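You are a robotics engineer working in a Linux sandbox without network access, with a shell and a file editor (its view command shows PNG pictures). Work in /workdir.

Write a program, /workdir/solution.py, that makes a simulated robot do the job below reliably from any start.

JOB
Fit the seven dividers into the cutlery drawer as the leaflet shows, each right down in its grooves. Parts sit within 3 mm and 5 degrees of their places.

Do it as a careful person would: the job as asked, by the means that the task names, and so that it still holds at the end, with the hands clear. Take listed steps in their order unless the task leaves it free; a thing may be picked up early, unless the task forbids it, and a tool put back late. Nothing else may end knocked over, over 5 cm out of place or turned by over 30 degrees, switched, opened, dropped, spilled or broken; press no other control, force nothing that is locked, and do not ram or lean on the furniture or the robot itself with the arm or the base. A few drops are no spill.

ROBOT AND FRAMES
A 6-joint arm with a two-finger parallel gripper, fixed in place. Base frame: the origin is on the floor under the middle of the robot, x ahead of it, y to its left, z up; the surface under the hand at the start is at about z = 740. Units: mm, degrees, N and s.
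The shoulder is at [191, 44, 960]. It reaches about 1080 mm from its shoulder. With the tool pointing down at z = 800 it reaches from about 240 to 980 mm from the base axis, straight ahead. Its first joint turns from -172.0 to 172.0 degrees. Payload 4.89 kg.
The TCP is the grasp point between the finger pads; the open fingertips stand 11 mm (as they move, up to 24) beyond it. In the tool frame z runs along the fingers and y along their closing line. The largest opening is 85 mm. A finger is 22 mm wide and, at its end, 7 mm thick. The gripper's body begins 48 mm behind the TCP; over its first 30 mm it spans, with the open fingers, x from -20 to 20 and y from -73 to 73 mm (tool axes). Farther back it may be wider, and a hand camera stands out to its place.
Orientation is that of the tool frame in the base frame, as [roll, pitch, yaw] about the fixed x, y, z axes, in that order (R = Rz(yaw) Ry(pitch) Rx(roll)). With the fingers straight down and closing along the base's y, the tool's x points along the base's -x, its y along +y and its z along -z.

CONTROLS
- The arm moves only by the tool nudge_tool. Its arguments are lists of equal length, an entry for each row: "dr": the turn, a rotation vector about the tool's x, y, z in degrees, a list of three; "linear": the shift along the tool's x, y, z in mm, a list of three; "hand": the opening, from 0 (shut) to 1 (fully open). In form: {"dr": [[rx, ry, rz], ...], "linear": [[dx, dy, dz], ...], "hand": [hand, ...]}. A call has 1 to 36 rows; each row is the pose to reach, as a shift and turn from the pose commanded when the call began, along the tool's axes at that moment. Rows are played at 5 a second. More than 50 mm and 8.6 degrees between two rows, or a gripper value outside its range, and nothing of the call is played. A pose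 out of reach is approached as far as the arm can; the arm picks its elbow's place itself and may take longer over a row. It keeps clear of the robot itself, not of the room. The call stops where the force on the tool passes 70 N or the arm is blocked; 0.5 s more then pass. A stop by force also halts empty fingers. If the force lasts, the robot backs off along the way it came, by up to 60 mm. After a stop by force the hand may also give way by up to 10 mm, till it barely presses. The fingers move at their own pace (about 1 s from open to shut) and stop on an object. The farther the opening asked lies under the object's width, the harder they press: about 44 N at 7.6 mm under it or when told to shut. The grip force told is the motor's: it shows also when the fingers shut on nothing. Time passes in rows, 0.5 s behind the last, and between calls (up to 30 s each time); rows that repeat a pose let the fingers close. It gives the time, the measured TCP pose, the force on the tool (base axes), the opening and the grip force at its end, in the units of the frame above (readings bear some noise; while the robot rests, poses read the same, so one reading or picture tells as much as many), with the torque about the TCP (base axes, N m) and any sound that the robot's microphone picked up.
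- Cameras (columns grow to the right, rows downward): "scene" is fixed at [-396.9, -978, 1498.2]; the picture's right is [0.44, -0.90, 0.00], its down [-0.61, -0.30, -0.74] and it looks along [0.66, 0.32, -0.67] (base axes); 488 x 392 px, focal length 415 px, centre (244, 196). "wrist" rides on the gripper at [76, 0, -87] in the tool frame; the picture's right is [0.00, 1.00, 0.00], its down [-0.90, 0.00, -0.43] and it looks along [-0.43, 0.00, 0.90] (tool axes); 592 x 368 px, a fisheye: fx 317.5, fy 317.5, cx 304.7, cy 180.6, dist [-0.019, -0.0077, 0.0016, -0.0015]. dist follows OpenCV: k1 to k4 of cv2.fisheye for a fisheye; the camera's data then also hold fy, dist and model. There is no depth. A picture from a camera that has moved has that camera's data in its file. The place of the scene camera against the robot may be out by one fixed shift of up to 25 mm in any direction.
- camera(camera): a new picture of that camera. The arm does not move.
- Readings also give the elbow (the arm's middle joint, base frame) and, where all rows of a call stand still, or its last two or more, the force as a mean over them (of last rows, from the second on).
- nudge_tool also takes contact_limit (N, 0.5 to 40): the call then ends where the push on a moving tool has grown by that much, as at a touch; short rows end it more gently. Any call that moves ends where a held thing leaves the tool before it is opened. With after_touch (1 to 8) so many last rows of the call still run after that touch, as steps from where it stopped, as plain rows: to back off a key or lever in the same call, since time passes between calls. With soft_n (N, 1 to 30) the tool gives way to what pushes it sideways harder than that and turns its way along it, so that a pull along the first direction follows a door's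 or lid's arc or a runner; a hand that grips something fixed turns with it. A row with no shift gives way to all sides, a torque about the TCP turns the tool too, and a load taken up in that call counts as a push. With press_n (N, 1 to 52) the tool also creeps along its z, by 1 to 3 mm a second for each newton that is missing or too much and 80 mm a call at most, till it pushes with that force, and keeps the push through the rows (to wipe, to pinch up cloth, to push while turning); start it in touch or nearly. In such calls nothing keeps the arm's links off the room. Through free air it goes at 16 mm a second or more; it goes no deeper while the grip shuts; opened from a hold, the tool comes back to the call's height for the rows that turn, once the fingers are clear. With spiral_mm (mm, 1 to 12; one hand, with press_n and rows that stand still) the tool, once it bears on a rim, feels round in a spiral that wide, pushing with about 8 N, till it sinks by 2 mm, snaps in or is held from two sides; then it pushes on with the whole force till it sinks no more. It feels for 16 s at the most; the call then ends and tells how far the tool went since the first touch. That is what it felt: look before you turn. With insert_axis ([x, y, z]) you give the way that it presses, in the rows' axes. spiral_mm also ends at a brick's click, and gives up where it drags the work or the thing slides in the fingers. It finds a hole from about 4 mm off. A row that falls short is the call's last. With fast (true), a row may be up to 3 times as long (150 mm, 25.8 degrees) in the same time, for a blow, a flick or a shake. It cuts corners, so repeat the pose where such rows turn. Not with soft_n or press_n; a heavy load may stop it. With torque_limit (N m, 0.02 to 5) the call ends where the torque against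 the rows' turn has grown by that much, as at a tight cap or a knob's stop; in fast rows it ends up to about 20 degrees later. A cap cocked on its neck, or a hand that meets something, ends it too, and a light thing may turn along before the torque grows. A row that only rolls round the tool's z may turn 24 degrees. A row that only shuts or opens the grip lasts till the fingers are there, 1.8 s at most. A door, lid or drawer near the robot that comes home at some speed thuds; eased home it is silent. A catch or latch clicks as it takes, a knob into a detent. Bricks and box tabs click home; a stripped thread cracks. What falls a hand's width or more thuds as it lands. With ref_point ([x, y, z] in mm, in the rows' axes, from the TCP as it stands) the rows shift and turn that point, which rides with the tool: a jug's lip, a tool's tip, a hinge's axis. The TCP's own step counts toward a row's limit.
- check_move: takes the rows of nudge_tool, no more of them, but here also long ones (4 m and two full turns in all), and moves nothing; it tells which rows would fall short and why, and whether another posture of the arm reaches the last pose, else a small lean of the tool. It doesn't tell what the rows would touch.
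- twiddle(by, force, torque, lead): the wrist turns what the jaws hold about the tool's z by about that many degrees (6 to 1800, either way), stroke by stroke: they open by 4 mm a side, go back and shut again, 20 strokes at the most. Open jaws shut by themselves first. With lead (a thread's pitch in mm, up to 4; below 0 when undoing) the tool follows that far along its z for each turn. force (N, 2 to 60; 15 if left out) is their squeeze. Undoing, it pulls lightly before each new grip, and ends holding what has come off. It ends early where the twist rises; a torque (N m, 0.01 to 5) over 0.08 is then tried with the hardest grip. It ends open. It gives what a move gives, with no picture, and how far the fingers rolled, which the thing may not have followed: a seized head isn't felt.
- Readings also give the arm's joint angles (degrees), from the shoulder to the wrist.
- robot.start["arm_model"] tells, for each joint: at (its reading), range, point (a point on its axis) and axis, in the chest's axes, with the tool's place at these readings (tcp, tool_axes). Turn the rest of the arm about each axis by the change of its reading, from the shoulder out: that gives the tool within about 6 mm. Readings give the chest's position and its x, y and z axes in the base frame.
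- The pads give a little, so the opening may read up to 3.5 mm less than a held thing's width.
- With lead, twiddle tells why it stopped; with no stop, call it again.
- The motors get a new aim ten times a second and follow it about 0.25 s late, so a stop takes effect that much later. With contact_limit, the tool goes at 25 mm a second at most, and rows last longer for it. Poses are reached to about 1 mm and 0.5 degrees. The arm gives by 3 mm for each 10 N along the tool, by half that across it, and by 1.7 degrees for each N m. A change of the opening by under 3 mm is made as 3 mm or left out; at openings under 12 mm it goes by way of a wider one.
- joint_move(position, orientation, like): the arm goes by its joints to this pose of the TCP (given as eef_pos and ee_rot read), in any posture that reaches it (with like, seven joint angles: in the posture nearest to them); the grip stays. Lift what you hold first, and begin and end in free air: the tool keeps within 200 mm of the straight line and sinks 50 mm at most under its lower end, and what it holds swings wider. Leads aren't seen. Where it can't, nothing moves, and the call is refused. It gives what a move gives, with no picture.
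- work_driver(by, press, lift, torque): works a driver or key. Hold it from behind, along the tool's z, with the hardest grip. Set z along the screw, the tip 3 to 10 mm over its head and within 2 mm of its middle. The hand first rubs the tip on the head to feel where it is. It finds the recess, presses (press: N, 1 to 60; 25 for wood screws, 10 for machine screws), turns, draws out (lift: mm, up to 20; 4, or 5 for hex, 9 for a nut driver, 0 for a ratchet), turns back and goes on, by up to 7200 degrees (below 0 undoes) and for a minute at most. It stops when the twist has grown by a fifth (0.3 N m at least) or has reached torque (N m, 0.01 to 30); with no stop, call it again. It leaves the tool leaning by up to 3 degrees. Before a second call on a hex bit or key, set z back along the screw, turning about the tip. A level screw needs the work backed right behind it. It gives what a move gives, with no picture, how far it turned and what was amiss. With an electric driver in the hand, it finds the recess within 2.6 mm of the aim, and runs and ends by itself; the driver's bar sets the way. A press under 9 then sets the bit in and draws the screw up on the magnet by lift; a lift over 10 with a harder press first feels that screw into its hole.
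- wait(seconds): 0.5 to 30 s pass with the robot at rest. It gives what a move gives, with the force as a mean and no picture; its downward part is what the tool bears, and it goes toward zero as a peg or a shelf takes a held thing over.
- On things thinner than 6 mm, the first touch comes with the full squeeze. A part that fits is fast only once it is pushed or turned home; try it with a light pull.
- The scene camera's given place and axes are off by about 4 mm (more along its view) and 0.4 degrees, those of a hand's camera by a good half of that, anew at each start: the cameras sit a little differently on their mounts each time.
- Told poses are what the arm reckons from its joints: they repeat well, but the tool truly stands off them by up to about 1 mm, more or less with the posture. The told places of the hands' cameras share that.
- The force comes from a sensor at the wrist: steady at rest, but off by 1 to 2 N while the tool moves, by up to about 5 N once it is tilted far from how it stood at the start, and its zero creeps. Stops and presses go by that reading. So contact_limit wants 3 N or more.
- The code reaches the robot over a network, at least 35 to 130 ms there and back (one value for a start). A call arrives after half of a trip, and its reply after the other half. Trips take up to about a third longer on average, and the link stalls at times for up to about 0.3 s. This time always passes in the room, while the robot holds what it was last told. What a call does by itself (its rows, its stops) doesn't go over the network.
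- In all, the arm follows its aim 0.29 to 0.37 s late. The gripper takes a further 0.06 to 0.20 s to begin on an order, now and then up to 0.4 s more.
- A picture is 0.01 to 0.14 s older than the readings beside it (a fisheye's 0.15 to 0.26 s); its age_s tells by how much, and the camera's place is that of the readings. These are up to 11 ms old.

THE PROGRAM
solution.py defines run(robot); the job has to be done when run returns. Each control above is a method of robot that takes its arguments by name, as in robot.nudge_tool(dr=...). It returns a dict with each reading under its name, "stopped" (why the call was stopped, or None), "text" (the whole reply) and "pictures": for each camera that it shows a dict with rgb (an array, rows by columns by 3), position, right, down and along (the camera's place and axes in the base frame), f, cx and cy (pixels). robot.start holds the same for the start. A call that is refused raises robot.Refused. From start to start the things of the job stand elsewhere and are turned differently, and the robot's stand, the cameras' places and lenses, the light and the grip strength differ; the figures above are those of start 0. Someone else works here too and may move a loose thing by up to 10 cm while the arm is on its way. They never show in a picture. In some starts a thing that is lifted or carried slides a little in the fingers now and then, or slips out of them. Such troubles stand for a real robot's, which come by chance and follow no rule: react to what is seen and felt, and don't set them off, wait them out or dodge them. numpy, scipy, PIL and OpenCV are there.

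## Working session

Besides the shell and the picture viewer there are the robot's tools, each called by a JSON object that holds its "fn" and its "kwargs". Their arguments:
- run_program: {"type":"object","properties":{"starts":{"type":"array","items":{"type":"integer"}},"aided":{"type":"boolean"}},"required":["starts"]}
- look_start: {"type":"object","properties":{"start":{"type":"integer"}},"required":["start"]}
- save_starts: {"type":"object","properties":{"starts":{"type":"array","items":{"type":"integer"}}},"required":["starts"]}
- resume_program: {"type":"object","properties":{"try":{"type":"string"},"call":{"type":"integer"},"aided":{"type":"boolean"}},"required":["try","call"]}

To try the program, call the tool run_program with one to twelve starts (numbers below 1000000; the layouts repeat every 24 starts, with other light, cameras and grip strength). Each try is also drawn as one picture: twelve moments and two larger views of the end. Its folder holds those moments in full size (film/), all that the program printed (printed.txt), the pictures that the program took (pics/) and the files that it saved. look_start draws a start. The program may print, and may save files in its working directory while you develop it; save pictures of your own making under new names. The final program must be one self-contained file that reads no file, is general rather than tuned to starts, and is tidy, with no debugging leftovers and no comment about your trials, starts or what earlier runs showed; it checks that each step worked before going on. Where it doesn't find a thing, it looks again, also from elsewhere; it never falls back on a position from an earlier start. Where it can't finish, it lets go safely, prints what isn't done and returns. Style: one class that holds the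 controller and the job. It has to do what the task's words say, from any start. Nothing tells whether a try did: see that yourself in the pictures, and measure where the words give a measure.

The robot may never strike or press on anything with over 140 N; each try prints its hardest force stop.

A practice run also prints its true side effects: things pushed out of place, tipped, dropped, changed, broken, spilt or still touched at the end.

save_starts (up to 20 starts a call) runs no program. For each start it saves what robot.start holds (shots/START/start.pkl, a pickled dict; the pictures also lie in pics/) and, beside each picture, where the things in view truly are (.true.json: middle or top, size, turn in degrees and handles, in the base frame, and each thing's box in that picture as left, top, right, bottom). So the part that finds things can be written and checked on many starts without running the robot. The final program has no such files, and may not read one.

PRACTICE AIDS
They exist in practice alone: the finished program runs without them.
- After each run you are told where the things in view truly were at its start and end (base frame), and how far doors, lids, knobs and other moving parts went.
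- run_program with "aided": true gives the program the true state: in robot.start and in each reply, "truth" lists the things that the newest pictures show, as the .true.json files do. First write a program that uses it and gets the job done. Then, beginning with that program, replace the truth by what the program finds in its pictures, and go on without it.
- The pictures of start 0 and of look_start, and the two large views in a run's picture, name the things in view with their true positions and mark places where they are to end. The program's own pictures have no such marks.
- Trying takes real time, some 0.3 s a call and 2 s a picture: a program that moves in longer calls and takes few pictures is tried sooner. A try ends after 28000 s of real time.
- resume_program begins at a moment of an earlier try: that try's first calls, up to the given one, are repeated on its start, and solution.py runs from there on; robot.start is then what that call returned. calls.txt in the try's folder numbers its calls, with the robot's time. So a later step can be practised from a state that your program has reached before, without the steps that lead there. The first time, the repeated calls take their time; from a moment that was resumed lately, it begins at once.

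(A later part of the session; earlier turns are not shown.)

```bash
cd /workdir && cat src/build.sh && cat src/a_head.py src/b_motion.py
```

```text
cd /workdir && cat src/a_head.py src/b_motion.py src/c_vision.py src/d_job.py > solution.py && python3 -c "import solution"
"""Fits the seven dividers into the cutlery drawer, in the order and at the places that the leaflet shows.

Things are found by colour in pictures of the hand camera and then measured by fitting the edges of box models.
Above the drawer one picture gives both the grooves and the held divider; the last millimetre is felt by force.
Poses are 4 x 4 matrices in the base frame; units are mm, degrees and N.
"""
from itertools import product
from types import SimpleNamespace

import cv2
import numpy as np
from numpy.linalg import inv, norm
from scipy.spatial.transform import Rotation

# The drawer's frame lies on the table under the middle of its inside, with x away from the handle.
# A divider's frame lies in the middle of its lower edge, with x along it.
TABLE, FLOOR, RIM, RACK, HEIGHT = 740.0, 12.0, 60.0, 6.0, 46.0
LANE, SHORT_SLOTS, CROSS_SLOT = 36.67, (-130.0, -70.0, -10.0), 70.0

# The leaflet's steps: kind, x, y and turn in the drawer's frame.
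LEAFLET = [("long", 0, LANE, 0), ("long", 0, -LANE, 0), ("cross", CROSS_SLOT, 0, 90),
           ("short", -130, 73.6, 90), ("short", -10, 73.6, 90), ("short", -70, 0, 90), ("short", -130, -73.6, 90)]

# The ways round that look different, and where along each divider the fingers have room, the best first.
WAYS = {"drawer": (0, 180), "long": (0, 180), "cross": (0,), "short": (0,)}
GRIP_POINTS = {"long": (10, 10, 25, -30, 40, -45, 95, -95), "cross": (70, -70, 80, -80), "short": (0,)}

ARM_BASE = np.array([60.0, 0.0, 960.0])
OPEN, AJAR, SHUT = 1.0, 0.38, 0.0
GRIP_HEIGHT, CARRY_HEIGHT, SURVEY_HEIGHT = HEIGHT - 3, 925.0, 1090.0

# How far a fit may expect each of a pose's six axes to be off.
AXES = ("x", "y", "z", "roll", "pitch", "yaw")
STANDING = (5, 5, 0.2, 0.02, 0.02, 3)
GRIPPED = (3, 1, 0.5, 0.02, 0.2, 0.3)
IN_HAND = (0.3, 0.5, 0.5, 0.02, 0.4, 0.3)
IN_DRAWER = (1.5, 0.7, 4, 0.7, 1.5, 0.5)
MOUNT = (3, 3, 3, 0.4, 0.4, 0.4)


def frame(x=0.0, y=0.0, z=0.0, roll=0.0, pitch=0.0, yaw=0.0):
    pose = np.eye(4)
    pose[:3, :3] = Rotation.from_euler("xyz", [roll, pitch, yaw], degrees=True).as_matrix()
    pose[:3, 3] = x, y, z
    return pose


def twist(step, pivot=(0, 0, 0)):
    """The pose for a shift and a rotation vector about a point."""
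    pose = np.eye(4)
    pose[:3, :3] = Rotation.from_rotvec(step[3:], degrees=True).as_matrix()
    pose[:3, 3] = step[:3] + pivot - pose[:3, :3] @ pivot
    return pose


def untwist(pose):
    return np.r_[pose[:3, 3], Rotation.from_matrix(pose[:3, :3]).as_rotvec(degrees=True)]


def span(half, count):
    return np.linspace(-half, half, count)


def apply(pose, points):
    return np.asarray(points) @ pose[:3, :3].T + pose[:3, 3]


def heading(vector):
    return np.degrees(np.arctan2(vector[1], vector[0]))


def wrap(angle):
    return (angle + 180) % 360 - 180


def polar(pose):
    """A tool pose as distance and bearing from the arm's first axis, height, roll, pitch and yaw."""
    offset = pose[:3, 3] - ARM_BASE
    roll, pitch, yaw = Rotation.from_matrix(pose[:3, :3]).as_euler("xyz", degrees=True)
    return np.array([norm(offset[:2]), heading(offset), pose[2, 3], roll % 360, pitch, yaw])


def unpolar(radius, bearing, z, roll, pitch, yaw):
    x, y = ARM_BASE[:2] + radius * np.array([np.cos(np.radians(bearing)), np.sin(np.radians(bearing))])
    return frame(x, y, z, roll, pitch, yaw)


def posture(pose):
    """For a tool pose: the arm's stretch, how far its elbow keeps from the mast beside it, and its last joint."""
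    wrist = pose[:3, 3] - 242 * pose[:3, 2] - ARM_BASE
    first = heading(wrist) - np.degrees(np.arcsin(min(1, 133.6 / norm(wrist[:2]))))
    out, side, _ = frame(yaw=first)[:3, :3].T
    link = np.cross(pose[:3, 2], side)
    link /= norm(link)
    ahead, up = (wrist - 100 * link) @ out, (wrist - 100 * link)[2]
    stretch = np.hypot(ahead, up)
    bend = np.arccos(np.clip((425 ** 2 + stretch ** 2 - 392 ** 2) / (2 * 425 * stretch), -1, 1))
    lean = 90 - np.degrees(np.arctan2(up, ahead) + bend)
    return stretch, first + 106 + 0.6 * max(0, lean - 30), heading([-link @ pose[:3, 0], link @ pose[:3, 1]])


def reachable(pose):
    stretch, room, last = posture(pose)
    return 250 < stretch < 808 and room > 0 and abs(last) < 168


def within_reach(pose):
    """The pose itself, or a near one that the arm reaches."""
    for _ in range(80):
        if reachable(pose):
            break
        stretch, room, last = posture(pose)
        pose = unpolar(*polar(pose) + [10 * (int(stretch <= 250) - int(stretch >= 808)), int(room <= 0), 0, 0, 0,
                                       3 * np.sign(last) * (abs(last) >= 168)])
    return pose


def path(start, goal, step, turn=7.5):
    """Tool poses up to a goal, round the arm's base and the way round that the last joint allows."""
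    change = polar(goal) - polar(start)
    twisting = change[1] - posture(goal)[2] + posture(start)[2]
    change[5] = twisting + wrap(change[5] - twisting)
    way = np.hypot(norm(change[[0, 2]]), np.radians(change[1]) * max(polar(goal)[0], polar(start)[0]))
    count = int(max(way / step, norm(change[3:]) / turn)) + 1
    return [unpolar(*polar(start) + change * (k + 1) / count) for k in range(count)]


def raised(pose, rise):
    return frame(z=rise) @ pose


def at_height(pose, z):
    return raised(pose, z - pose[2, 3])


def between(half, slots, width):
    """The stretches of -half..half that the slots leave standing."""
    cuts = [-half] + [slot + side * width / 2 for slot in slots for side in (-1, 1)] + [half]
    return list(zip(cuts[::2], cuts[1::2]))


def solid(boxes, length, thickness):
    """A union of boxes, each given by its three ranges, with points sampled along its outer edges."""
    boxes = np.sort(np.array(boxes, float), axis=2)
    points, runs, outward = [], [], []
    for box, axis, sides in product(boxes, range(3), product((0, 1), repeat=2)):
        across = [k for k in range(3) if k != axis]
        count = int(max(np.ptp(box[axis]) / 4, np.clip(np.ptp(box[axis]) * 0.8, 3, 6)))
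        edge, out = np.zeros((count, 3)), np.zeros((2, 3))
        edge[:, axis] = np.linspace(*box[axis], count + 2)[1:-1]
        edge[:, across] = box[across, sides]
        out[[0, 1], across] = 2 * np.array(sides) - 1
        beside = edge[:, None, None] + 0.1 * (np.array([[1, 1], [1, -1], [-1, 1]]) @ out)[:, None]
        edge = edge[~((beside > boxes[..., 0]) & (beside < boxes[..., 1])).all(3).any((1, 2))]
        points += list(edge)
        runs += [np.eye(3)[axis]] * len(edge)
        outward += [out.sum(0)] * len(edge)
    points, outward = np.array(points), np.array(outward)
    # Edges are rounded, so they show a little inside the box.
    return SimpleNamespace(boxes=boxes, points=points - 0.2 * outward, skin=points + 0.1 * outward,
                           runs=np.array(runs), length=length, thickness=thickness)


def drawer_shape():
    boxes = [((-202, 202), (-117, 117), (0, FLOOR)), ((-220, -202), (-128, 128), (0, 95))]
    for side in (-1, 1):
        boxes += [((-202, 202), (108.5 * side, 117 * side), (FLOOR, RIM)),
                  ((193.5 * side, 202 * side), (-108.5, 108.5), (FLOOR, RIM))]
        boxes += [(x, (105 * side, 108.5 * side), (FLOOR, RIM))
                  for x in between(193.5, SHORT_SLOTS + (CROSS_SLOT,), 7.2)]
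        boxes += [((190 * side, 193.5 * side), y, (FLOOR, RIM)) for y in between(105, (-LANE, LANE), 11.2)]
    return solid(boxes, 404, 234)


def long_shape():
    web = [((x - 3.6, x + 3.6), (-2, 2), (0, HEIGHT)) for x in SHORT_SLOTS]
    under_notch = [((CROSS_SLOT - 3.6, CROSS_SLOT + 3.6), (-5, 5), (0, HEIGHT / 2))]
    full = [(x, (-5, 5), (0, HEIGHT)) for x in between(192.5, SHORT_SLOTS + (CROSS_SLOT,), 7.2)]
    return solid(web + under_notch + full, 385, 10)


def cross_shape():
    legs = [(x, (-3, 3), (0, HEIGHT / 2)) for x in between(107, (-LANE, LANE), 11.2)]
    return solid(legs + [((-107, 107), (-3, 3), (HEIGHT / 2, HEIGHT))], 214, 6)


SHAPES = {"drawer": drawer_shape(), "long": long_shape(), "cross": cross_shape(),
          "short": solid([((-34.4, 34.4), (-3, 3), (0, HEIGHT))], 68.8, 6)}


def gripper_boxes(width):
    """Boxes round the fingers and their links, in the tool's frame."""
    half, tip = width / 2, 25.5 - 12 * (width / 85) ** 2
    boxes = []
    for side in (-1, 1):
        boxes += [((-13, 13), (side * (half - 0.5), side * (half + 10)), (tip - 42, tip)),
                  ((-17, 17), (side * (half + 1), side * (half + 19)), (tip - 60, tip - 20)),
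                  ((-22, 22), (side * (half * 0.6 + 1), side * 76), (-60, tip - 46))]
    return np.sort(np.array(boxes, float), axis=2)


def hidden(points, eye, boxes):
    """Which of the points have one of the boxes between them and the eye."""
    way = (eye - points)[:, None, :, None]
    cuts = (boxes - points[:, None, :, None]) / np.where(abs(way) < 1e-9, 1e-9, way)
    enter, leave = cuts.min(3).max(2), cuts.max(3).min(2)
    return ((leave > enter) & (leave > 0) & (enter < 1)).any(1)


def camera_pose(picture):
    pose = frame(*picture["position"])
    pose[:3, :3] = Rotation.from_matrix(np.c_[picture["right"], picture["down"], picture["along"]]).as_matrix()
    return pose


def project(lens, points):
    """Pixels of points given in the fisheye camera's frame."""
    radius = np.hypot(points[..., 0], points[..., 1]) + 1e-9
    angle = np.arctan2(radius, points[..., 2])
    bent = angle * np.polyval(list(lens["dist"])[::-1] + [1], np.minimum(angle, 1.3) ** 2)
    return points[..., :2] * (bent / radius)[..., None] * [lens["f"], lens["fy"]] + [lens["cx"], lens["cy"]]


def sample(image, pixels):
    return cv2.remap(image, pixels.astype(np.float32), None, cv2.INTER_LINEAR)


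def edge_votes(image):
    """Eight pictures, one under the other, of how well an edge shows across each of eight directions."""
    column, row = np.meshgrid(*[np.arange(-4, 5)] * 2)
    votes = []
    for angle in np.arange(8) * np.pi / 8:
        across, along = np.cos(angle) * column + np.sin(angle) * row, np.cos(angle) * row - np.sin(angle) * column
        kernel = across * np.exp(-across ** 2 / 1.6 - along ** 2 / 6)
        change = (cv2.filter2D(image, -1, kernel / (kernel * across).sum()) ** 2).sum(2)
        vote = change / (change + 7 ** 2)
        votes.append(vote - cv2.blur(vote, (13, 13)))
    return np.vstack(votes)


def nearest_edges(image, pixels, normals, reach):
    """Offset and strength of the clearest change of colour near each point, along its normal."""
    offsets = np.arange(-np.ceil(reach) - 2.25, np.ceil(reach) + 2.3, 0.5)
    line = pixels[:, None] + offsets[:, None] * normals[:, None]
    along = (normals[:, ::-1] * [1, -1])[:, None]
    colours = sum(cv2.remap(image, (line + k * along).astype(np.float32), None, cv2.INTER_CUBIC,
                            borderMode=cv2.BORDER_REPLICATE) for k in (-1, 0, 1)) / 3
    strength, offsets = norm(colours[:, 3:] - colours[:, :-3], axis=2), offsets[1:-4] + 0.75
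    before, here, after = strength[:, :-2], strength[:, 1:-1], strength[:, 2:]
    peaks = here * ((here > before) & (here >= after))
    pick = np.arange(len(peaks)), np.argmax(peaks * np.exp(-(offsets / reach) ** 2), axis=1)
    fraction = 0.5 * (before - after)[pick] / np.minimum((before - 2 * here + after)[pick], -1e-6)
    return offsets[pick[1]] + 0.5 * np.clip(fraction, -1, 1), peaks[pick]


def best_bars(plan, cell, length, width, gap, count):
    """Column, row, turn and score of the rectangles that a plan fills best while it is empty round them."""
    size = len(plan)
    middle = (size - 1) / 2
    best, turns = np.full(plan.shape, -1.0, np.float32), np.zeros(plan.shape)

    def mean(image, span, shift):
        blurred = cv2.blur(image, tuple(max(1, 2 * round(s / cell / 2 - 0.5) + 1) for s in span))
        return np.roll(blurred, (round(shift[0] / cell), round(shift[1] / cell)), (1, 0))

    for turn in np.arange(0, 180, 2.0):
        rotation = cv2.getRotationMatrix2D((middle, middle), turn, 1)
        turned = cv2.warpAffine(plan, rotation, (size, size))
        thirds = [mean(turned, (length / 3, width), (k * length / 3, 0)) for k in (-1, 0, 1)]
        sides = [mean(turned, (length, 6), (0, k * (width / 2 + gap))) for k in (-1, 1)]
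        ends = [mean(turned, (gap, width), (k * (length / 2 + gap * 0.7), 0)) for k in (-1, 1)]
        score = (np.min(thirds, 0) + np.mean(thirds, 0)) / 2 - 0.25 * sum(sides) - 0.35 * sum(ends)
        score = cv2.warpAffine(score, rotation, (size, size), flags=cv2.INTER_LINEAR | cv2.WARP_INVERSE_MAP)
        turns[score > best] = turn
        best = np.maximum(best, score)
    found = []
    for _ in range(count):
        row, column = np.unravel_index(np.argmax(best), best.shape)
        found.append((column, row, turns[row, column], best[row, column]))
        span = (1.2 * length / cell, (width + 50) / cell)
        corners = cv2.boxPoints(((float(column), float(row)), span, turns[row, column]))
        cv2.fillPoly(best, [corners.round().astype(np.int32)], -1)
    return found


class DrawerFitter:
    """Holds the controller and the job."""

    def __init__(self, robot):
        self.robot = robot
        self.reading = robot.start
        self.aim = self.tool()
        self.hand = OPEN
        self.told_mount = inv(self.aim) @ camera_pose(robot.start["pictures"]["wrist"])
        self.mount_error = np.eye(4)
        self.cast = None
        self.drawer = None
        self.loose = []
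        self.seated = []
        self.held = None
        self.surveys = 0

    # Moving

    def tool(self):
        return frame(*self.reading["eef_pos"], *self.reading["ee_rot"])

    def force(self):
        return np.array(self.reading.get("mean force", self.reading["ft_force"]))

    def play(self, poses, **options):
        """Runs the tool through the poses. Returns whether it came to the last one."""
        for first in range(0, len(poses), 20):
            rows = np.round([untwist(inv(self.aim) @ pose) for pose in poses[first:first + 20]], 1)
            self.reading = self.robot.nudge_tool(dr=rows[:, 3:].tolist(), linear=rows[:, :3].tolist(),
                                                 hand=[self.hand] * len(rows), **options)
            self.aim = self.aim @ twist(rows[-1])
            if self.reading["stopped"] or "out of reach" in self.reading["text"]:
                LOG("STOP", self.reading["stopped"], self.reading["text"][-420:].replace("\n", " | "))  # DEV
                self.aim = self.tool()
                return False
        return True

    def take_bearings(self):
        """At rest in free air the tool stands within half a step of its aim; any more is an error in the aim kept."""
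        off = untwist(frame(*-self.aim[:3, 3]) @ self.tool() @ inv(self.aim) @ frame(*self.aim[:3, 3]))
        half_steps = np.array([0.7, 0.7, 0.7, 0.32, 0.32, 0.32])
        LOG("  off", np.round(off, 2))  # DEV
        self.aim = twist(off - np.clip(off, -half_steps, half_steps), self.aim[:3, 3]) @ self.aim

    def move(self, *goals, step=45, rest=3, **options):
        """Goes to each goal in turn."""
        poses, start = [], self.aim
        for goal in goals:
            poses += path(start, goal, step)
            start = goal
        if len(poses) % 20 + rest > 20:
            return self.play(poses, **options) and self.play([start] * rest)
        return self.play(poses + [start] * rest, **options)

    def travel(self, goal):
        """Rises, goes across above everything low, and comes down on the goal."""
        height = max(goal[2, 3], self.aim[2, 3], CARRY_HEIGHT)
        start, end = (within_reach(at_height(pose, height)) for pose in (self.aim, goal))
        return self.move(start, *map(within_reach, path(start, end, 85, 22)), goal)

    def grip(self, opening):
        self.hand = opening
        self.play([self.aim] * 5)
```

```bash
cd /workdir && cat src/c_vision.py src/d_job.py
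```

```text
    # Seeing

    def look(self):
        self.take_bearings()
        reply = self.robot.camera(camera="wrist")
        DUMP(self, reply)  # DEV
        return self.view_from(reply["pictures"]["wrist"], self.reading["width"])

    def view_from(self, picture, width):
        told = camera_pose(picture)
        image = picture["rgb"].astype(np.float32)
        logs = np.log(cv2.GaussianBlur(image, (0, 0), 0.7) + 3)
        image *= 200 / np.percentile(image, 90)
        image = 28 * np.sqrt(image + 30)
        return SimpleNamespace(lens=picture, told=told, tool=told @ inv(self.told_mount), fingers=gripper_boxes(width),
                               image=image, votes=edge_votes(image), tint=logs[..., :2] - logs[..., 1:])

    def look_at(self, point, distance, spin, pitch):
        """A view of a point, with the camera turned by spin from the robot's side of the hand."""
        turned = frame(roll=180, yaw=heading(point - ARM_BASE) + 180 + spin) @ frame(pitch=pitch)
        ahead = apply(turned @ self.told_mount, [0, -0.2 * distance, distance])
        self.travel(within_reach(frame(*point - ahead) @ turned))
        return self.look()

    def plan(self, views, middle, half, cell, heights, kind):
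        """A map from above of where the views agree on the colour of that kind at all these heights."""
        steps = np.arange(-half, half + cell, cell, dtype=float)
        ground = np.dstack(np.broadcast_arrays(middle[0] + steps, middle[1] + steps[:, None], TABLE))
        total = weights = 0
        for view in views:
            camera = view.told @ self.mount_error
            red, yellow = np.moveaxis(view.tint - self.cast, 2, 0)
            colour = np.clip((yellow - 0.1) / 0.1 if kind == "drawer" else (red - 0.2) / 0.12, 0, 1).astype(np.float32)
            clear = np.ones_like(colour)
            for box in view.fingers:
                outline = project(view.lens, apply(inv(camera) @ view.tool, list(product(*box))))
                cv2.fillConvexPoly(clear, cv2.convexHull(outline.astype(np.int32)), 0)
            pixels = [project(view.lens, apply(inv(camera), ground + [0, 0, z])) for z in heights]
            sight = camera[:3, 3] - ground
            weight = np.min([sample(clear, p) for p in pixels], 0) * (sight[..., 2] / norm(sight, axis=2)) ** 6
            total = total + weight * np.mean([sample(colour, p) for p in pixels], 0)
            weights = weights + weight
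        return (total / (weights + 1e-3)).astype(np.float32), ground

    def edges(self, view, shape, pose, others):
        """A shape's visible edge points, with their pixels, their normals there and how far each moves with it."""
        camera = view.told @ self.mount_error
        relative = inv(camera) @ pose
        points = apply(relative, shape.points)
        pixels = project(view.lens, points)
        run = project(view.lens, points + 0.1 * shape.runs @ relative[:3, :3].T) - pixels
        rows, columns = view.image.shape[:2]
        seen = (pixels > 4).all(1) & (pixels < [columns - 5, rows - 5]).all(1)
        seen &= norm(run, axis=1) * norm(points, axis=1) > 0.025 * view.lens["f"]
        for boxes, where in [(shape.boxes, pose), (view.fingers, view.tool)] + [(s.boxes, p) for s, p in others]:
            seen[seen] = ~hidden(apply(inv(where) @ pose, shape.skin[seen]), apply(inv(where), camera[:3, 3]), boxes)
        points, pixels, run = points[seen], pixels[seen], run[seen]
        normals = run[:, ::-1] * [-1, 1] / norm(run, axis=1)[:, None]
        slope = np.stack([((project(view.lens, points + 0.01 * axis) - pixels) * normals).sum(1) / 0.01
                          for axis in np.eye(3)], 1)
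        own = slope @ relative[:3, :3]
        return SimpleNamespace(view=view, relative=relative, points=shape.points[seen], pixels=pixels, normals=normals,
                               own=own, mount=-np.c_[slope, np.radians(np.cross(points, slope))],
                               flank=abs(own[:, 1]) > abs(own[:, 0]))

    def search(self, views, shape, pose, others, pivot=(0, 0, 0), flanks=0.5, doubt=0.0, **steps):
        """The pose that most edges vote for, on a grid of steps along the named axes of this one.

        Flanks have the given part of the say, and ends and grooves the rest. Each axis that moves costs doubt.
        """
        grid = np.array(list(product(*(np.atleast_1d(steps.get(axis, 0)) for axis in AXES))), float)
        turns = Rotation.from_rotvec(grid[:, 3:], degrees=True).as_matrix()
        shifts = grid[:, :3] + pivot - turns @ pivot
        sightings = [self.edges(view, shape, pose, others) for view in views]
        totals = np.bincount(np.concatenate([seen.flank for seen in sightings]), minlength=2)
        scores = -doubt * np.tanh(abs(grid) / 2).sum(1)
        for seen in sightings:
            weights = (np.array([1 - flanks, flanks]) / (totals + 1))[seen.flank.astype(int)]
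            every = np.maximum(1, totals // 250)[seen.flank.astype(int)]
            use = (np.arange(len(weights)) % every == 0) & (weights > 0)
            band = np.round(np.arctan2(*seen.normals[use].T[::-1]) * 8 / np.pi) % 8 * len(seen.view.image)
            for part in np.array_split(np.arange(len(grid)), len(grid) // 1000 + 1) if use.any() else ():
                points = seen.points[use] @ turns[part].transpose(0, 2, 1) + shifts[part, None]
                pixels = project(seen.view.lens, apply(seen.relative, points).astype(np.float32))
                pixels[..., 1] = np.clip(pixels[..., 1], 0, len(seen.view.image) - 1) + band
                scores[part] += sample(seen.view.votes, pixels) @ (weights * every)[use]
        return pose @ twist(grid[np.argmax(scores)], pivot)

    def fit(self, views, shape, pose, others, spread, pivot=(0, 0, 0), mount=(1e-6,) * 6, reaches=(3, 2, 1.5, 1.5)):
        """Draws a shape's edges onto the pictures'. Returns the pose and the shares found of flanks and of ends."""
        spread = np.r_[spread, mount]
        moved = np.zeros(12)
        for reach in reaches:
            rows = [np.column_stack([*nearest_edges(seen.view.image, seen.pixels, seen.normals, reach), seen.flank,
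                                     seen.own, np.radians(np.cross(seen.points - pivot, seen.own)), seen.mount])
                    for seen in (self.edges(view, shape, pose, others) for view in views) if len(seen.points)]
            if not rows:
                return pose, np.zeros(2)
            rows = np.vstack(rows)
            offset, strength, flank, moves = rows[:, 0], rows[:, 1], rows[:, 2] > 0, rows[:, 3:]
            if shape.thickness < 20 and len(views) == 1:
                moves[np.ix_(flank, [0, 2, 4])] = 0
            step = np.zeros(12)
            for _ in range(5):
                miss = offset - moves @ step
                weight = np.clip((strength - 4) / 30, 0, 1) / (1 + (3 * miss / reach) ** 2) ** 2
                step = np.linalg.solve(moves.T @ (moves * weight[:, None]) + np.diag(spread ** -2.0),
                                       moves.T @ (weight * offset) - moved / spread ** 2)
            moved += step
            pose = pose @ twist(step[:6], pivot)
            self.mount_error = self.mount_error @ twist(step[6:])
        found = (abs(miss) < 0.9) & (strength > 8)
        return pose, np.array([found[group].sum() / (group.sum() + 1) for group in (flank, ~flank)])

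    def measure(self, views, kind, pose, others, shift, swing, ways=(0,)):
        """Fits a thing that stands within shift and swing of a pose, trying each of the ways round."""
        shape, fits = SHAPES[kind], []
        for way in ways:
            start = frame(*pose[:3, 3], yaw=heading(pose[:, 0]) + way)
            along, across, turn = span(1.4 * shift, 25), span(shift, 21), span(swing, 13)
            if kind == "drawer" or len(views) > 1:
                start = self.search(views, shape, start, others, x=along, y=across, yaw=turn)
            else:
                start = self.search(views, shape, start, others, flanks=1, y=span(shift, 41), yaw=turn)
                start = self.search(views, shape, start, others, flanks=0, x=span(2 * shift, 81))
            found, shares = self.fit(views, shape, start, others, STANDING)
            fits.append((found, shares.mean()))
        LOG("  measure", kind, np.round([f[1] for f in fits], 2))  # DEV
        return max(fits, key=lambda fit: fit[1])

    def candidates(self, views, kind, middle, half, count, taken):
        """Up to count things of a kind within a square, apart from those already taken."""
        shape, is_drawer = SHAPES[kind], kind == "drawer"
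        cell = 5 if is_drawer else 3
        plan, ground = self.plan(views, middle, half, cell, (RIM,) if is_drawer else (24, 36, 48), kind)
        for other, pose in taken:
            inside = abs(apply(inv(pose), ground)[..., :2]) < [other.length / 2 + 35, other.thickness / 2 + 20]
            plan[inside.all(2)] = 0
        found = []
        for column, row, turn, score in best_bars(plan, cell, shape.length, shape.thickness, 16, count):
            if score > (0.45 if is_drawer else 0.3):
                guess = frame(*ground[row, column] + [0, 0, 0 if is_drawer else RACK], yaw=turn)
                pose, share = self.measure(views, kind, guess, taken, 10, 1 + 600 / shape.length, WAYS[kind])
                LOG("  candidate", kind, round(score, 2), np.round(pose[:2, 3]), round(heading(pose[:, 0])))  # DEV
                if share > 0.3:
                    found.append(pose)
        return found

    # Finding things

    def others(self, with_held=None):
        """What may hide other things: the seated dividers, and the held one in the given view."""
        things = [(SHAPES[kind], self.drawer @ place) for kind, place in self.seated]
        return things + ([(SHAPES[self.held.kind], with_held.tool @ self.held.pose)] if with_held else [])

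    def survey(self):
        """Looks over the bench from above, each time from other places, for the drawer and the loose dividers."""
        scene = self.robot.start["pictures"]["scene"]
        middle = np.array(scene["position"])
        middle += np.array(scene["along"]) * (TABLE - middle[2]) / scene["along"][2]
        widen, shift = 1 + 0.15 * min(self.surveys, 4), (0, 50, -50)[self.surveys % 3]
        self.surveys += 1
        self.hand = OPEN
        views = []
        for radius, turn in ((500, 40), (500, 15), (500, -10), (600, -30), (790, -33), (790, -15), (700, 30)):
            bearing = heading(middle - ARM_BASE) + turn * widen
            self.travel(within_reach(unpolar(radius + shift, bearing, SURVEY_HEIGHT, 180, 0, bearing + 180)))
            views.append(self.look())
        if self.cast is None:
            self.cast = np.median([view.tint[::8, ::8] for view in views], axis=(0, 1, 2))
        drawers = self.candidates(views, "drawer", middle, 660, 1, [])
        if not drawers:
            return False
        self.drawer = drawers[0]
        self.loose = []
        for kind in ("long", "cross", "short"):
            missing = [step[0] for step in LEAFLET].count(kind) - [part[0] for part in self.seated].count(kind)
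            taken = [(SHAPES["drawer"], self.drawer)] + [(SHAPES[k], pose) for k, pose in self.loose]
            self.loose += [(kind, pose) for pose in self.candidates(views, kind, middle, 660, missing, taken)]
        return True

    def calibrate(self):
        """Views the drawer from all round, which gives its pose and how the camera really sits on the hand."""
        middle = apply(self.drawer, [0, 0, RIM])
        views = [self.look_at(middle, *view) for view in
                 ((300, 140, 15), (250, 70, 0), (240, 0, 20), (330, 0, 0), (250, -70, 20), (300, -140, 0))]
        before = self.mount_error
        pose, _ = self.measure(views, "drawer", self.drawer, self.others(), 6, 1.5, WAYS["drawer"])
        pose = frame(*pose[:2, 3], TABLE, yaw=heading(pose[:, 0]))
        pose, _ = self.fit(views, SHAPES["drawer"], pose, self.others(), (5, 5, 1e-4, 1e-4, 1e-4, 3),
                           mount=MOUNT, reaches=(7, 5, 3, 2, 1.5, 1.5))
        shares = [self.fit([view], SHAPES["drawer"], pose, self.others(), [1e-3] * 6, reaches=(1.5,))[1].mean()
                  for view in views]
        LOG("calibrated", np.round(untwist(self.mount_error), 2), np.round(pose[:3, 3], 1), np.round(shares, 2))  # DEV
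        if min(shares) < 0.45:
            self.mount_error = before
            return False
        self.drawer = pose
        return True

    def find_drawer(self):
        """Looks for the drawer round its last place, with or without a divider in the hand."""
        middle = apply(self.drawer, [0, 0, RIM])
        for distance, spins in ((330, (-25, 25)), (380, (-60, 0, 60))):
            views = [self.look_at(middle, distance, spin, 0) for spin in spins]
            for pose in self.candidates(views, "drawer", middle, 440, 1, []):
                self.drawer = pose
                return True
        return False

    def check_drawer(self, view, shift):
        """Measures the drawer anew. Returns whether it is still about where it was."""
        pose, share = self.measure([view], "drawer", self.drawer, self.others(self.held and view), shift, shift / 4)
        LOG("  drawer moved", np.round(untwist(inv(self.drawer) @ pose), 2))  # DEV
        if share > 0.45:
            self.drawer = pose
        return share > 0.45

    def check_held(self, view, spread=IN_HAND, **steps):
        """Measures how the divider lies in the fingers, which may be off by these steps. Returns if it was seen."""
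        shape, pivot = SHAPES[self.held.kind], apply(inv(self.held.pose), [0, 0, 17])
        pose = self.search([view], shape, view.tool @ self.held.pose, [], flanks=1, doubt=0.03, y=span(3.5, 29))
        pose = self.search([view], shape, pose, [], pivot, flanks=0.3, doubt=0.03, **steps)
        pose, shares = self.fit([view], shape, pose, [], spread, pivot, reaches=(1.5, 1.5))
        LOG("  held", *np.round(shares, 2), np.round(untwist(inv(frame(*pivot)) @ inv(view.tool @ self.held.pose) @ pose @ frame(*pivot)), 2), self.reading["width"])  # DEV
        if shares.min() > 0.35:
            self.held.pose = inv(view.tool) @ pose
        return shares.min() > 0.35

    def follow_held(self, view, touched=False):
        """A divider that is carried slides down in the fingers, if at all; one that has touched may have swung."""
        slides = dict(x=span(0.6, 5), z=np.arange(-20, 2.1, 1 / 3), pitch=span(0.8, 5))
        swings = dict(x=span(1.5, 7), z=np.arange(-10, 5.1, 0.5), pitch=span(12, 61))
        return self.holds() and (not touched and self.check_held(view, **slides) or self.check_held(view, **swings))

    def is_seated(self, kind, place):
        """Looks at a divider's place from both sides, and tells whether it is there and right down."""
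        above = within_reach(at_height(self.aim, CARRY_HEIGHT - 30))
        views = []
        for side in (-70, 70):
            self.move(at_height(self.aim, above[2, 3]), within_reach(above @ frame(y=side)))
            views.append(self.look())
        self.drawer, _ = self.fit(views, SHAPES["drawer"], self.drawer, self.others(), STANDING)
        shape, pose, others = SHAPES[kind], self.drawer @ place, self.others() + [(SHAPES["drawer"], self.drawer)]
        found = self.search(views, shape, pose, others, flanks=0.7, doubt=0.03, y=span(1, 5), z=np.arange(-1, 12, 0.5))
        found, shares = self.fit(views, shape, found, others, IN_DRAWER)
        tops = np.array([[-shape.length / 2, 0, HEIGHT], [shape.length / 2, 0, HEIGHT]])
        off = apply(inv(pose) @ found, tops) - tops
        LOG("  check", np.round(shares, 2), np.round(off.ravel(), 1))  # DEV
        return shares[0] > 0.4 and abs(off).max() < 2.7

    # Handling a divider

    def places(self, kind, place):
        """The poses in which a divider sits at its place; those that are alike at both ends have two."""
        return [self.drawer @ place @ frame(yaw=way) for way in ((0,) if kind == "long" else (0, 180))]

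    def choose_grip(self, kind, pose, place):
        """The tool's pose in the divider's frame: upright and near the middle as far as the arm's reach allows."""
        best = None
        for (rank, along), way, lean in product(enumerate(GRIP_POINTS[kind]), (0, 180), (0, -8, -15, -22, -29)):
            grip = frame(along, 0, GRIP_HEIGHT, roll=180, yaw=way) @ frame(pitch=lean)
            if kind == "cross" and (along > 0) != (way == 0):
                continue
            ends = [[raised(part @ grip, rise) for rise in (0, 75)] for part in [pose] + self.places(kind, place)]
            fine = [all(map(reachable, end)) for end in ends]
            cost = rank // 2 - lean / 3 + abs(posture(ends[0][0])[2]) / 200
            if fine[0] and any(fine[1:]) and (best is None or cost < best[0]):
                best = cost, grip

    def holds(self):
        return self.held is not None and -3.5 < self.reading["width"] - SHAPES[self.held.kind].thickness < 2

    def pick(self, kind, pose, place):
        """Takes a standing divider by its faces and lifts it. Returns whether it is in the hand."""
        self.hand = AJAR
        others = [(SHAPES[k], p) for k, p in self.loose if p is not pose]
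        for _ in range(3):
            grip = self.choose_grip(kind, pose, place)
            if grip is None or not self.travel(raised(pose @ grip, 75)):
                return False
            seen, share = self.measure([self.look()], kind, pose, others, 8, 1 + 300 / SHAPES[kind].length, WAYS[kind])
            change, pose = untwist(inv(pose) @ seen), seen
            LOG("  pick", kind, np.round(change, 1), "grip", np.round(grip[0, 3]), np.round(polar(pose @ grip)))  # DEV
            if share < 0.35:
                return False
            if abs(change[5]) < 90:
                break
        if not (self.move(raised(pose @ grip, 35), rest=0) and self.move(pose @ grip, step=8, contact_limit=12)):
            return False
        self.grip(SHUT)
        # The pads square the divider up between them; along them it stays where it stood.
        x, _, z, _, pitch, _ = untwist(inv(pose @ grip) @ self.tool())
        self.held = SimpleNamespace(kind=kind, pose=inv(grip @ frame(x, 0, z, pitch=pitch)))
        if not self.holds():
            return False
        self.check_held(self.look(), GRIPPED, x=span(4, 33))
        start = self.aim
        return self.move(raised(start, 20), step=7, rest=0) and self.move(raised(start, 75), step=25) and self.holds()

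    def tool_for(self, place):
        """The tool's pose that seats the held divider."""
        poses = [pose @ inv(self.held.pose) for pose in self.places(self.held.kind, place)]
        return min(poses, key=lambda pose: (not reachable(at_height(pose, CARRY_HEIGHT)),
                                            abs(posture(pose)[2] - posture(self.aim)[2])))

    def carry(self, place):
        """Brings the held divider above its place. It is turned on the robot's side, away from the leaflet."""
        start, goal = (polar(within_reach(at_height(pose, CARRY_HEIGHT))) for pose in (self.aim, self.tool_for(place)))
        sweep = SHAPES[self.held.kind].length / 2 + abs(inv(self.held.pose)[0, 3])
        radius = max(430, polar(self.drawer)[0] + 120 - sweep)
        drawn_in = np.r_[min(start[0], radius), 0.6 * start[1] + 0.4 * goal[1], start[2:]]
        turned = np.r_[min(goal[0], radius), goal[1:]]
        return self.move(*[within_reach(unpolar(*stop)) for stop in (start, drawn_in, turned, goal)], step=35)

    def line_up(self, place, touched):
        """Comes down to just above the grooves, measuring divider and drawer in the same pictures."""
        for rise, shift in ((None, 10), (RIM - FLOOR + 8, 3)):
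            if rise and not self.move(at_height(self.tool_for(place), self.aim[2, 3]), raised(self.tool_for(place), rise), step=20):
                return False
            view = self.look()
            if not self.follow_held(view, touched and not rise):
                return False
            if not self.check_drawer(view, shift):
                self.find_drawer()
                return False
        return True

    def lower(self, place):
        """Lets the divider down its grooves, giving way sideways and circling where it catches."""
        seat, tare, shift, stuck = self.tool_for(place), self.force(), np.zeros(3), 0
        for rise in (51, 49, 47, 45, 43, 41, 38, 32, 26, 23, 20, 14):
            for radius in (0, 1.0, 1.8, 2.6):
                pose = frame(*shift) @ raised(seat, rise)
                circle = [frame(radius * np.cos(a), radius * np.sin(a)) @ pose for a in np.arange(9) * np.pi / 4]
                if not (self.play(circle + [pose] * 4) if radius else self.move(pose, step=3, rest=4)):
                    return False
                push = self.force() - tare
                LOG("    ", rise, radius, "F", np.round(self.drawer[:3, :3].T @ push, 1), "T", np.round(self.drawer[:3, :3].T @ self.reading["ft_torque"], 2), "at", np.round((inv(self.drawer) @ self.tool() @ self.held.pose)[:3, 3] - place[:3, 3], 1))  # DEV
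                if norm(push[:2]) > 0.9:
                    shift[:2] += np.clip(0.3 * push[:2], -0.8, 0.8)
                if push[2] < (1.2 if rise > 35 else 2.5):
                    break
            else:
                stuck += 1
                if stuck > 2 or push[2] > 8:
                    return False
        for rise in (8, 4, 2, 0, -1.5, -3, -4.5, -6, -8, -10):
            if not self.move(frame(*shift) @ raised(seat, rise), step=3):
                return False
            if (self.force() - tare)[2] > 6:
                break
        left = self.tool()[2, 3] - seat[2, 3]
        LOG("  seated", round(left, 1), np.round(self.force() - tare, 1), np.round(shift, 1))  # DEV
        return left < 6

    def let_go(self):
        self.grip(AJAR)
        self.held = None
        self.move(raised(self.aim, 35), step=12, rest=0)

    def fit_divider(self, kind, place):
        for _ in range(4):
            poses = [pose for k, pose in self.loose if k == kind]
            pose = min(poses, key=lambda pose: polar(pose)[0], default=None)
            if pose is None or not self.pick(kind, pose, place):
                LOG("PICK FAILED")  # DEV
                if self.held:
                    self.let_go()
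                    return False  # DEV
                self.survey()
                continue
            self.loose = [part for part in self.loose if part[1] is not pose]
            for attempt in range(5):
                if not self.holds():
                    break
                if self.carry(place) and self.line_up(place, attempt > 0) and self.lower(place):
                    self.let_go()
                    if not self.is_seated(kind, place):
                        LOG("NOT SEATED")  # DEV
                    self.seated.append((kind, place))
                    return True
                LOG("INSERT FAILED")  # DEV
                self.move(raised(self.aim, 55), step=8)
            self.let_go()
            return False  # DEV
            self.survey()
        return False

    def run(self):
        if not any(self.survey() and self.calibrate() for _ in range(4)):
            print("Not done: the drawer was not found.")
            return
        for kind, x, y, turn in LEAFLET:
            LOG("=====", kind, x, y, self.reading["clock"])  # DEV
            if not self.fit_divider(kind, frame(x, y, FLOOR, yaw=turn)):
                print("Not done:", kind)
                self.survey()  # DEV
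                break
        self.hand = OPEN
        self.look_at(apply(self.drawer, [0, 0, RIM]), 300, 0, 15)


def run(robot):
    DrawerFitter(robot).run()


def LOG(*words):  # DEV
    with open("log.txt", "a") as file:  # DEV
        print(*words, file=file)  # DEV


def DUMP(self, reply):  # DEV
    import pickle, copy  # DEV
    self.count = getattr(self, "count", 0) + 1  # DEV
    LOG("  pic", self.count)  # DEV
    state = {k: copy.deepcopy(v) for k, v in vars(self).items() if k not in ("robot", "reading")}  # DEV
    state["reading"] = {k: v for k, v in self.reading.items() if k != "pictures"}  # DEV
    state["truth"] = reply.get("truth")  # DEV
    with open("states.pkl", "ab") as file:  # DEV
        pickle.dump(state, file)  # DEV
```

```bash
cd /workdir && cat dev/st.py dev/off.py dev/sum.py dev/truth.py; ls runs | head -100; du -sh runs; ls runs/018_start36 runs/018_start36/pics | head -40
```

```text
from off import *
import pickle
def states(run):
    f=open('/workdir/runs/%s/states.pkl'%run,'rb'); out=[]
    while True:
        try: out.append(pickle.load(f))
        except EOFError: break
    files=sorted(glob.glob('/workdir/runs/%s/pics/*_wrist.png'%run))[1:]
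    return out,files
def restore(run,n,cache={}):
    """the fitter as it stood when picture n (from 1) was taken, and that view"""
    if run not in cache: cache[run]=states(run)
    S,F=cache[run]
    v=DrawerFitter.__new__(DrawerFitter); v.__dict__.update(pickle.loads(pickle.dumps(S[n-1])))
    return v,v.view_from(pic(F[n-1]),v.reading['width'])
def items(v,view):
    it=[(SHAPES['drawer'],v.drawer)]+v.others(view if v.held else None)
    return it
import sys,glob,json,time; sys.path.insert(0,'/workdir/dev')
import numpy as np, cv2
from truth import layout
sys.path.insert(0,'/workdir'); import solution; from solution import *
solution.LOG=lambda *a:None
def pic(f):
    c=json.load(open(f[:-4]+'.json')); c['rgb']=cv2.imread(f)[:,:,::-1].copy(); return c
def mk():
    solution.DUMP=lambda *a:None
    v=DrawerFitter.__new__(DrawerFitter); v.mount_error=np.eye(4); v.seated=[]; v.held=None; v.cast=np.zeros(2)
    m=np.eye(4); a=np.array([-0.4286,0,0.9035]); r=np.array([0,1.,0]); m[:3,:3]=np.c_[r,np.cross(a,r),a]; m[:3,3]=[76,0,-86.6]; v.told_mount=m
    return v
def draw(v,view,items,box=None,sc=2):
    im=cv2.resize(np.clip(view.image,0,255).astype(np.uint8)[:,:,::-1],None,fx=sc,fy=sc,interpolation=cv2.INTER_CUBIC)
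    cam=view.told@v.mount_error
    for i,(shape,pose) in enumerate(items):
        seen=np.ones(len(shape.points),bool)
        for b,w in [(view.fingers,view.tool)]+[(s.boxes,p) for s,p in items]:
            seen[seen]=~hidden(apply(inv(w)@pose,shape.skin[seen]),apply(inv(w),cam[:3,3]),b)
        for u in project(view.lens,apply(inv(cam)@pose,shape.points[seen])):
            cv2.circle(im,tuple(int(round(x)) for x in (u+.5)*sc-.5),1,[(0,0,255),(0,255,0),(255,255,0),(255,0,255)][i%4],-1)
    if box: im=im[box[1]*sc:box[3]*sc,box[0]*sc:box[2]*sc]
    return im
np.set_printoptions(suppress=True,precision=2,linewidth=170)
import sys,glob,re
# short digest of the logs of one run number
def vec(l,k=0):
    return [float(x) for x in re.findall(r'\[([^\]]*)\]',l)[k].split()]
for d in sorted(glob.glob('/workdir/runs/%s_*'%sys.argv[1])):
    o=d.split('_')[-1][5:]+':'
    try: L=open(d+'/log.txt').read().split('\n')
    except FileNotFoundError: print(o,'no log'); continue
    pic=0
    for l in L:
        w=l.split()
        if l.startswith('====='): o+=' |%s'%w[1][0].upper()
        elif l.startswith('  pic '): pic=w[1]
        elif l.startswith('calibrated'): o+=' cal%.2f'%min(vec(l,-1))
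        elif l.startswith('     ') and w[1]!='0': o+=' w'+w[0] if w[1]=='1.0' else '+'
        elif l.startswith('  seated'):
            v=vec(l,-1)
            if abs(float(w[1]))>1.8: o+=' s'+w[1]
            if max(map(abs,v))>1.6: o+=' sh(%.1f %.1f)'%(v[0],v[1])
        elif l.startswith('  held'):
            v=vec(l)
            if max(map(abs,[v[0],v[2],v[4]]))>1.4 or min(float(w[1]),float(w[2]))<.45: o+=' held@%s(%s %s x%.1f z%.1f p%.1f)'%(pic,w[1],w[2],v[0],v[2],v[4])
        elif l.startswith('  drawer moved'):
            v=vec(l)
            if max(map(abs,v))>1.5: o+=' drawer(%.1f %.1f %.1f)'%(v[0],v[1],v[5])
        elif l.startswith('  check'):
            if vec(l)[0]<.55 or max(map(abs,vec(l,1)))>1.7: o+=' chk@%s'%pic+re.sub(r'\s+',' ',l[7:])
        elif l.startswith('  off'):
            v=vec(l)
            if max(map(abs,v[:3]))>1.3 or max(map(abs,v[3:]))>.5: o+=' off@%s'%pic
        elif l[:1].isupper(): o+=' <'+l[:60]+'>'
    print(o)
import json,glob,numpy as np
def layout(n):
    T={}
    for f in ('scene','wrist'):
        for t in json.load(open(f'/workdir/shots/{n%24}/pics/000_{f}.true.json'))['things']: T[(t['name'],tuple(t['centre']))]=t
    out=[]
    for t in T.values():
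        k=t['name'].split()[0]; c=np.array(t['centre'][:2]); y=t['yaw']
        if k=='cutlery': out.append(('drawer',c+26*np.array([np.cos(np.radians(y)),np.sin(np.radians(y))]),y))
        elif k=='long': out.append((k,c,y))
        elif k in('cross','short'): out.append((k,c,y+90))
    return out
002_start1
004_start0
005_start0
006_start1
007_start1
008_start0
009_start0
010_start24
010_start25
010_start26
010_start27
010_start28
010_start29
010_start30
010_start31
010_start32
010_start33
010_start34
010_start43
011_start24
012_start24
013_start24
013_start38
013_start43
014_start24
015_start24
016_start24
016_start25
016_start26
016_start27
017_start28
017_start29
017_start30
017_start31
017_start32
017_start33
017_start34
017_start35
018_start28
018_start29
018_start33
018_start36
018_start37
018_start38
018_start39
018_start40
019_start24
019_start31
019_start33
732M	runs
runs/018_start36:
calls.txt
film
film.png
log.txt
pics
printed.txt
solution.py
states.pkl

runs/018_start36/pics:
000_scene.json
000_scene.png
000_wrist.json
000_wrist.png
002_wrist.json
002_wrist.png
005_wrist.json
005_wrist.png
007_wrist.json
007_wrist.png
010_wrist.json
010_wrist.png
012_wrist.json
012_wrist.png
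015_wrist.json
015_wrist.png
019_wrist.json
019_wrist.png
023_wrist.json
023_wrist.png
026_wrist.json
026_wrist.png
028_wrist.json
028_wrist.png
031_wrist.json
031_wrist.png
033_wrist.json
033_wrist.png
036_wrist.json
```

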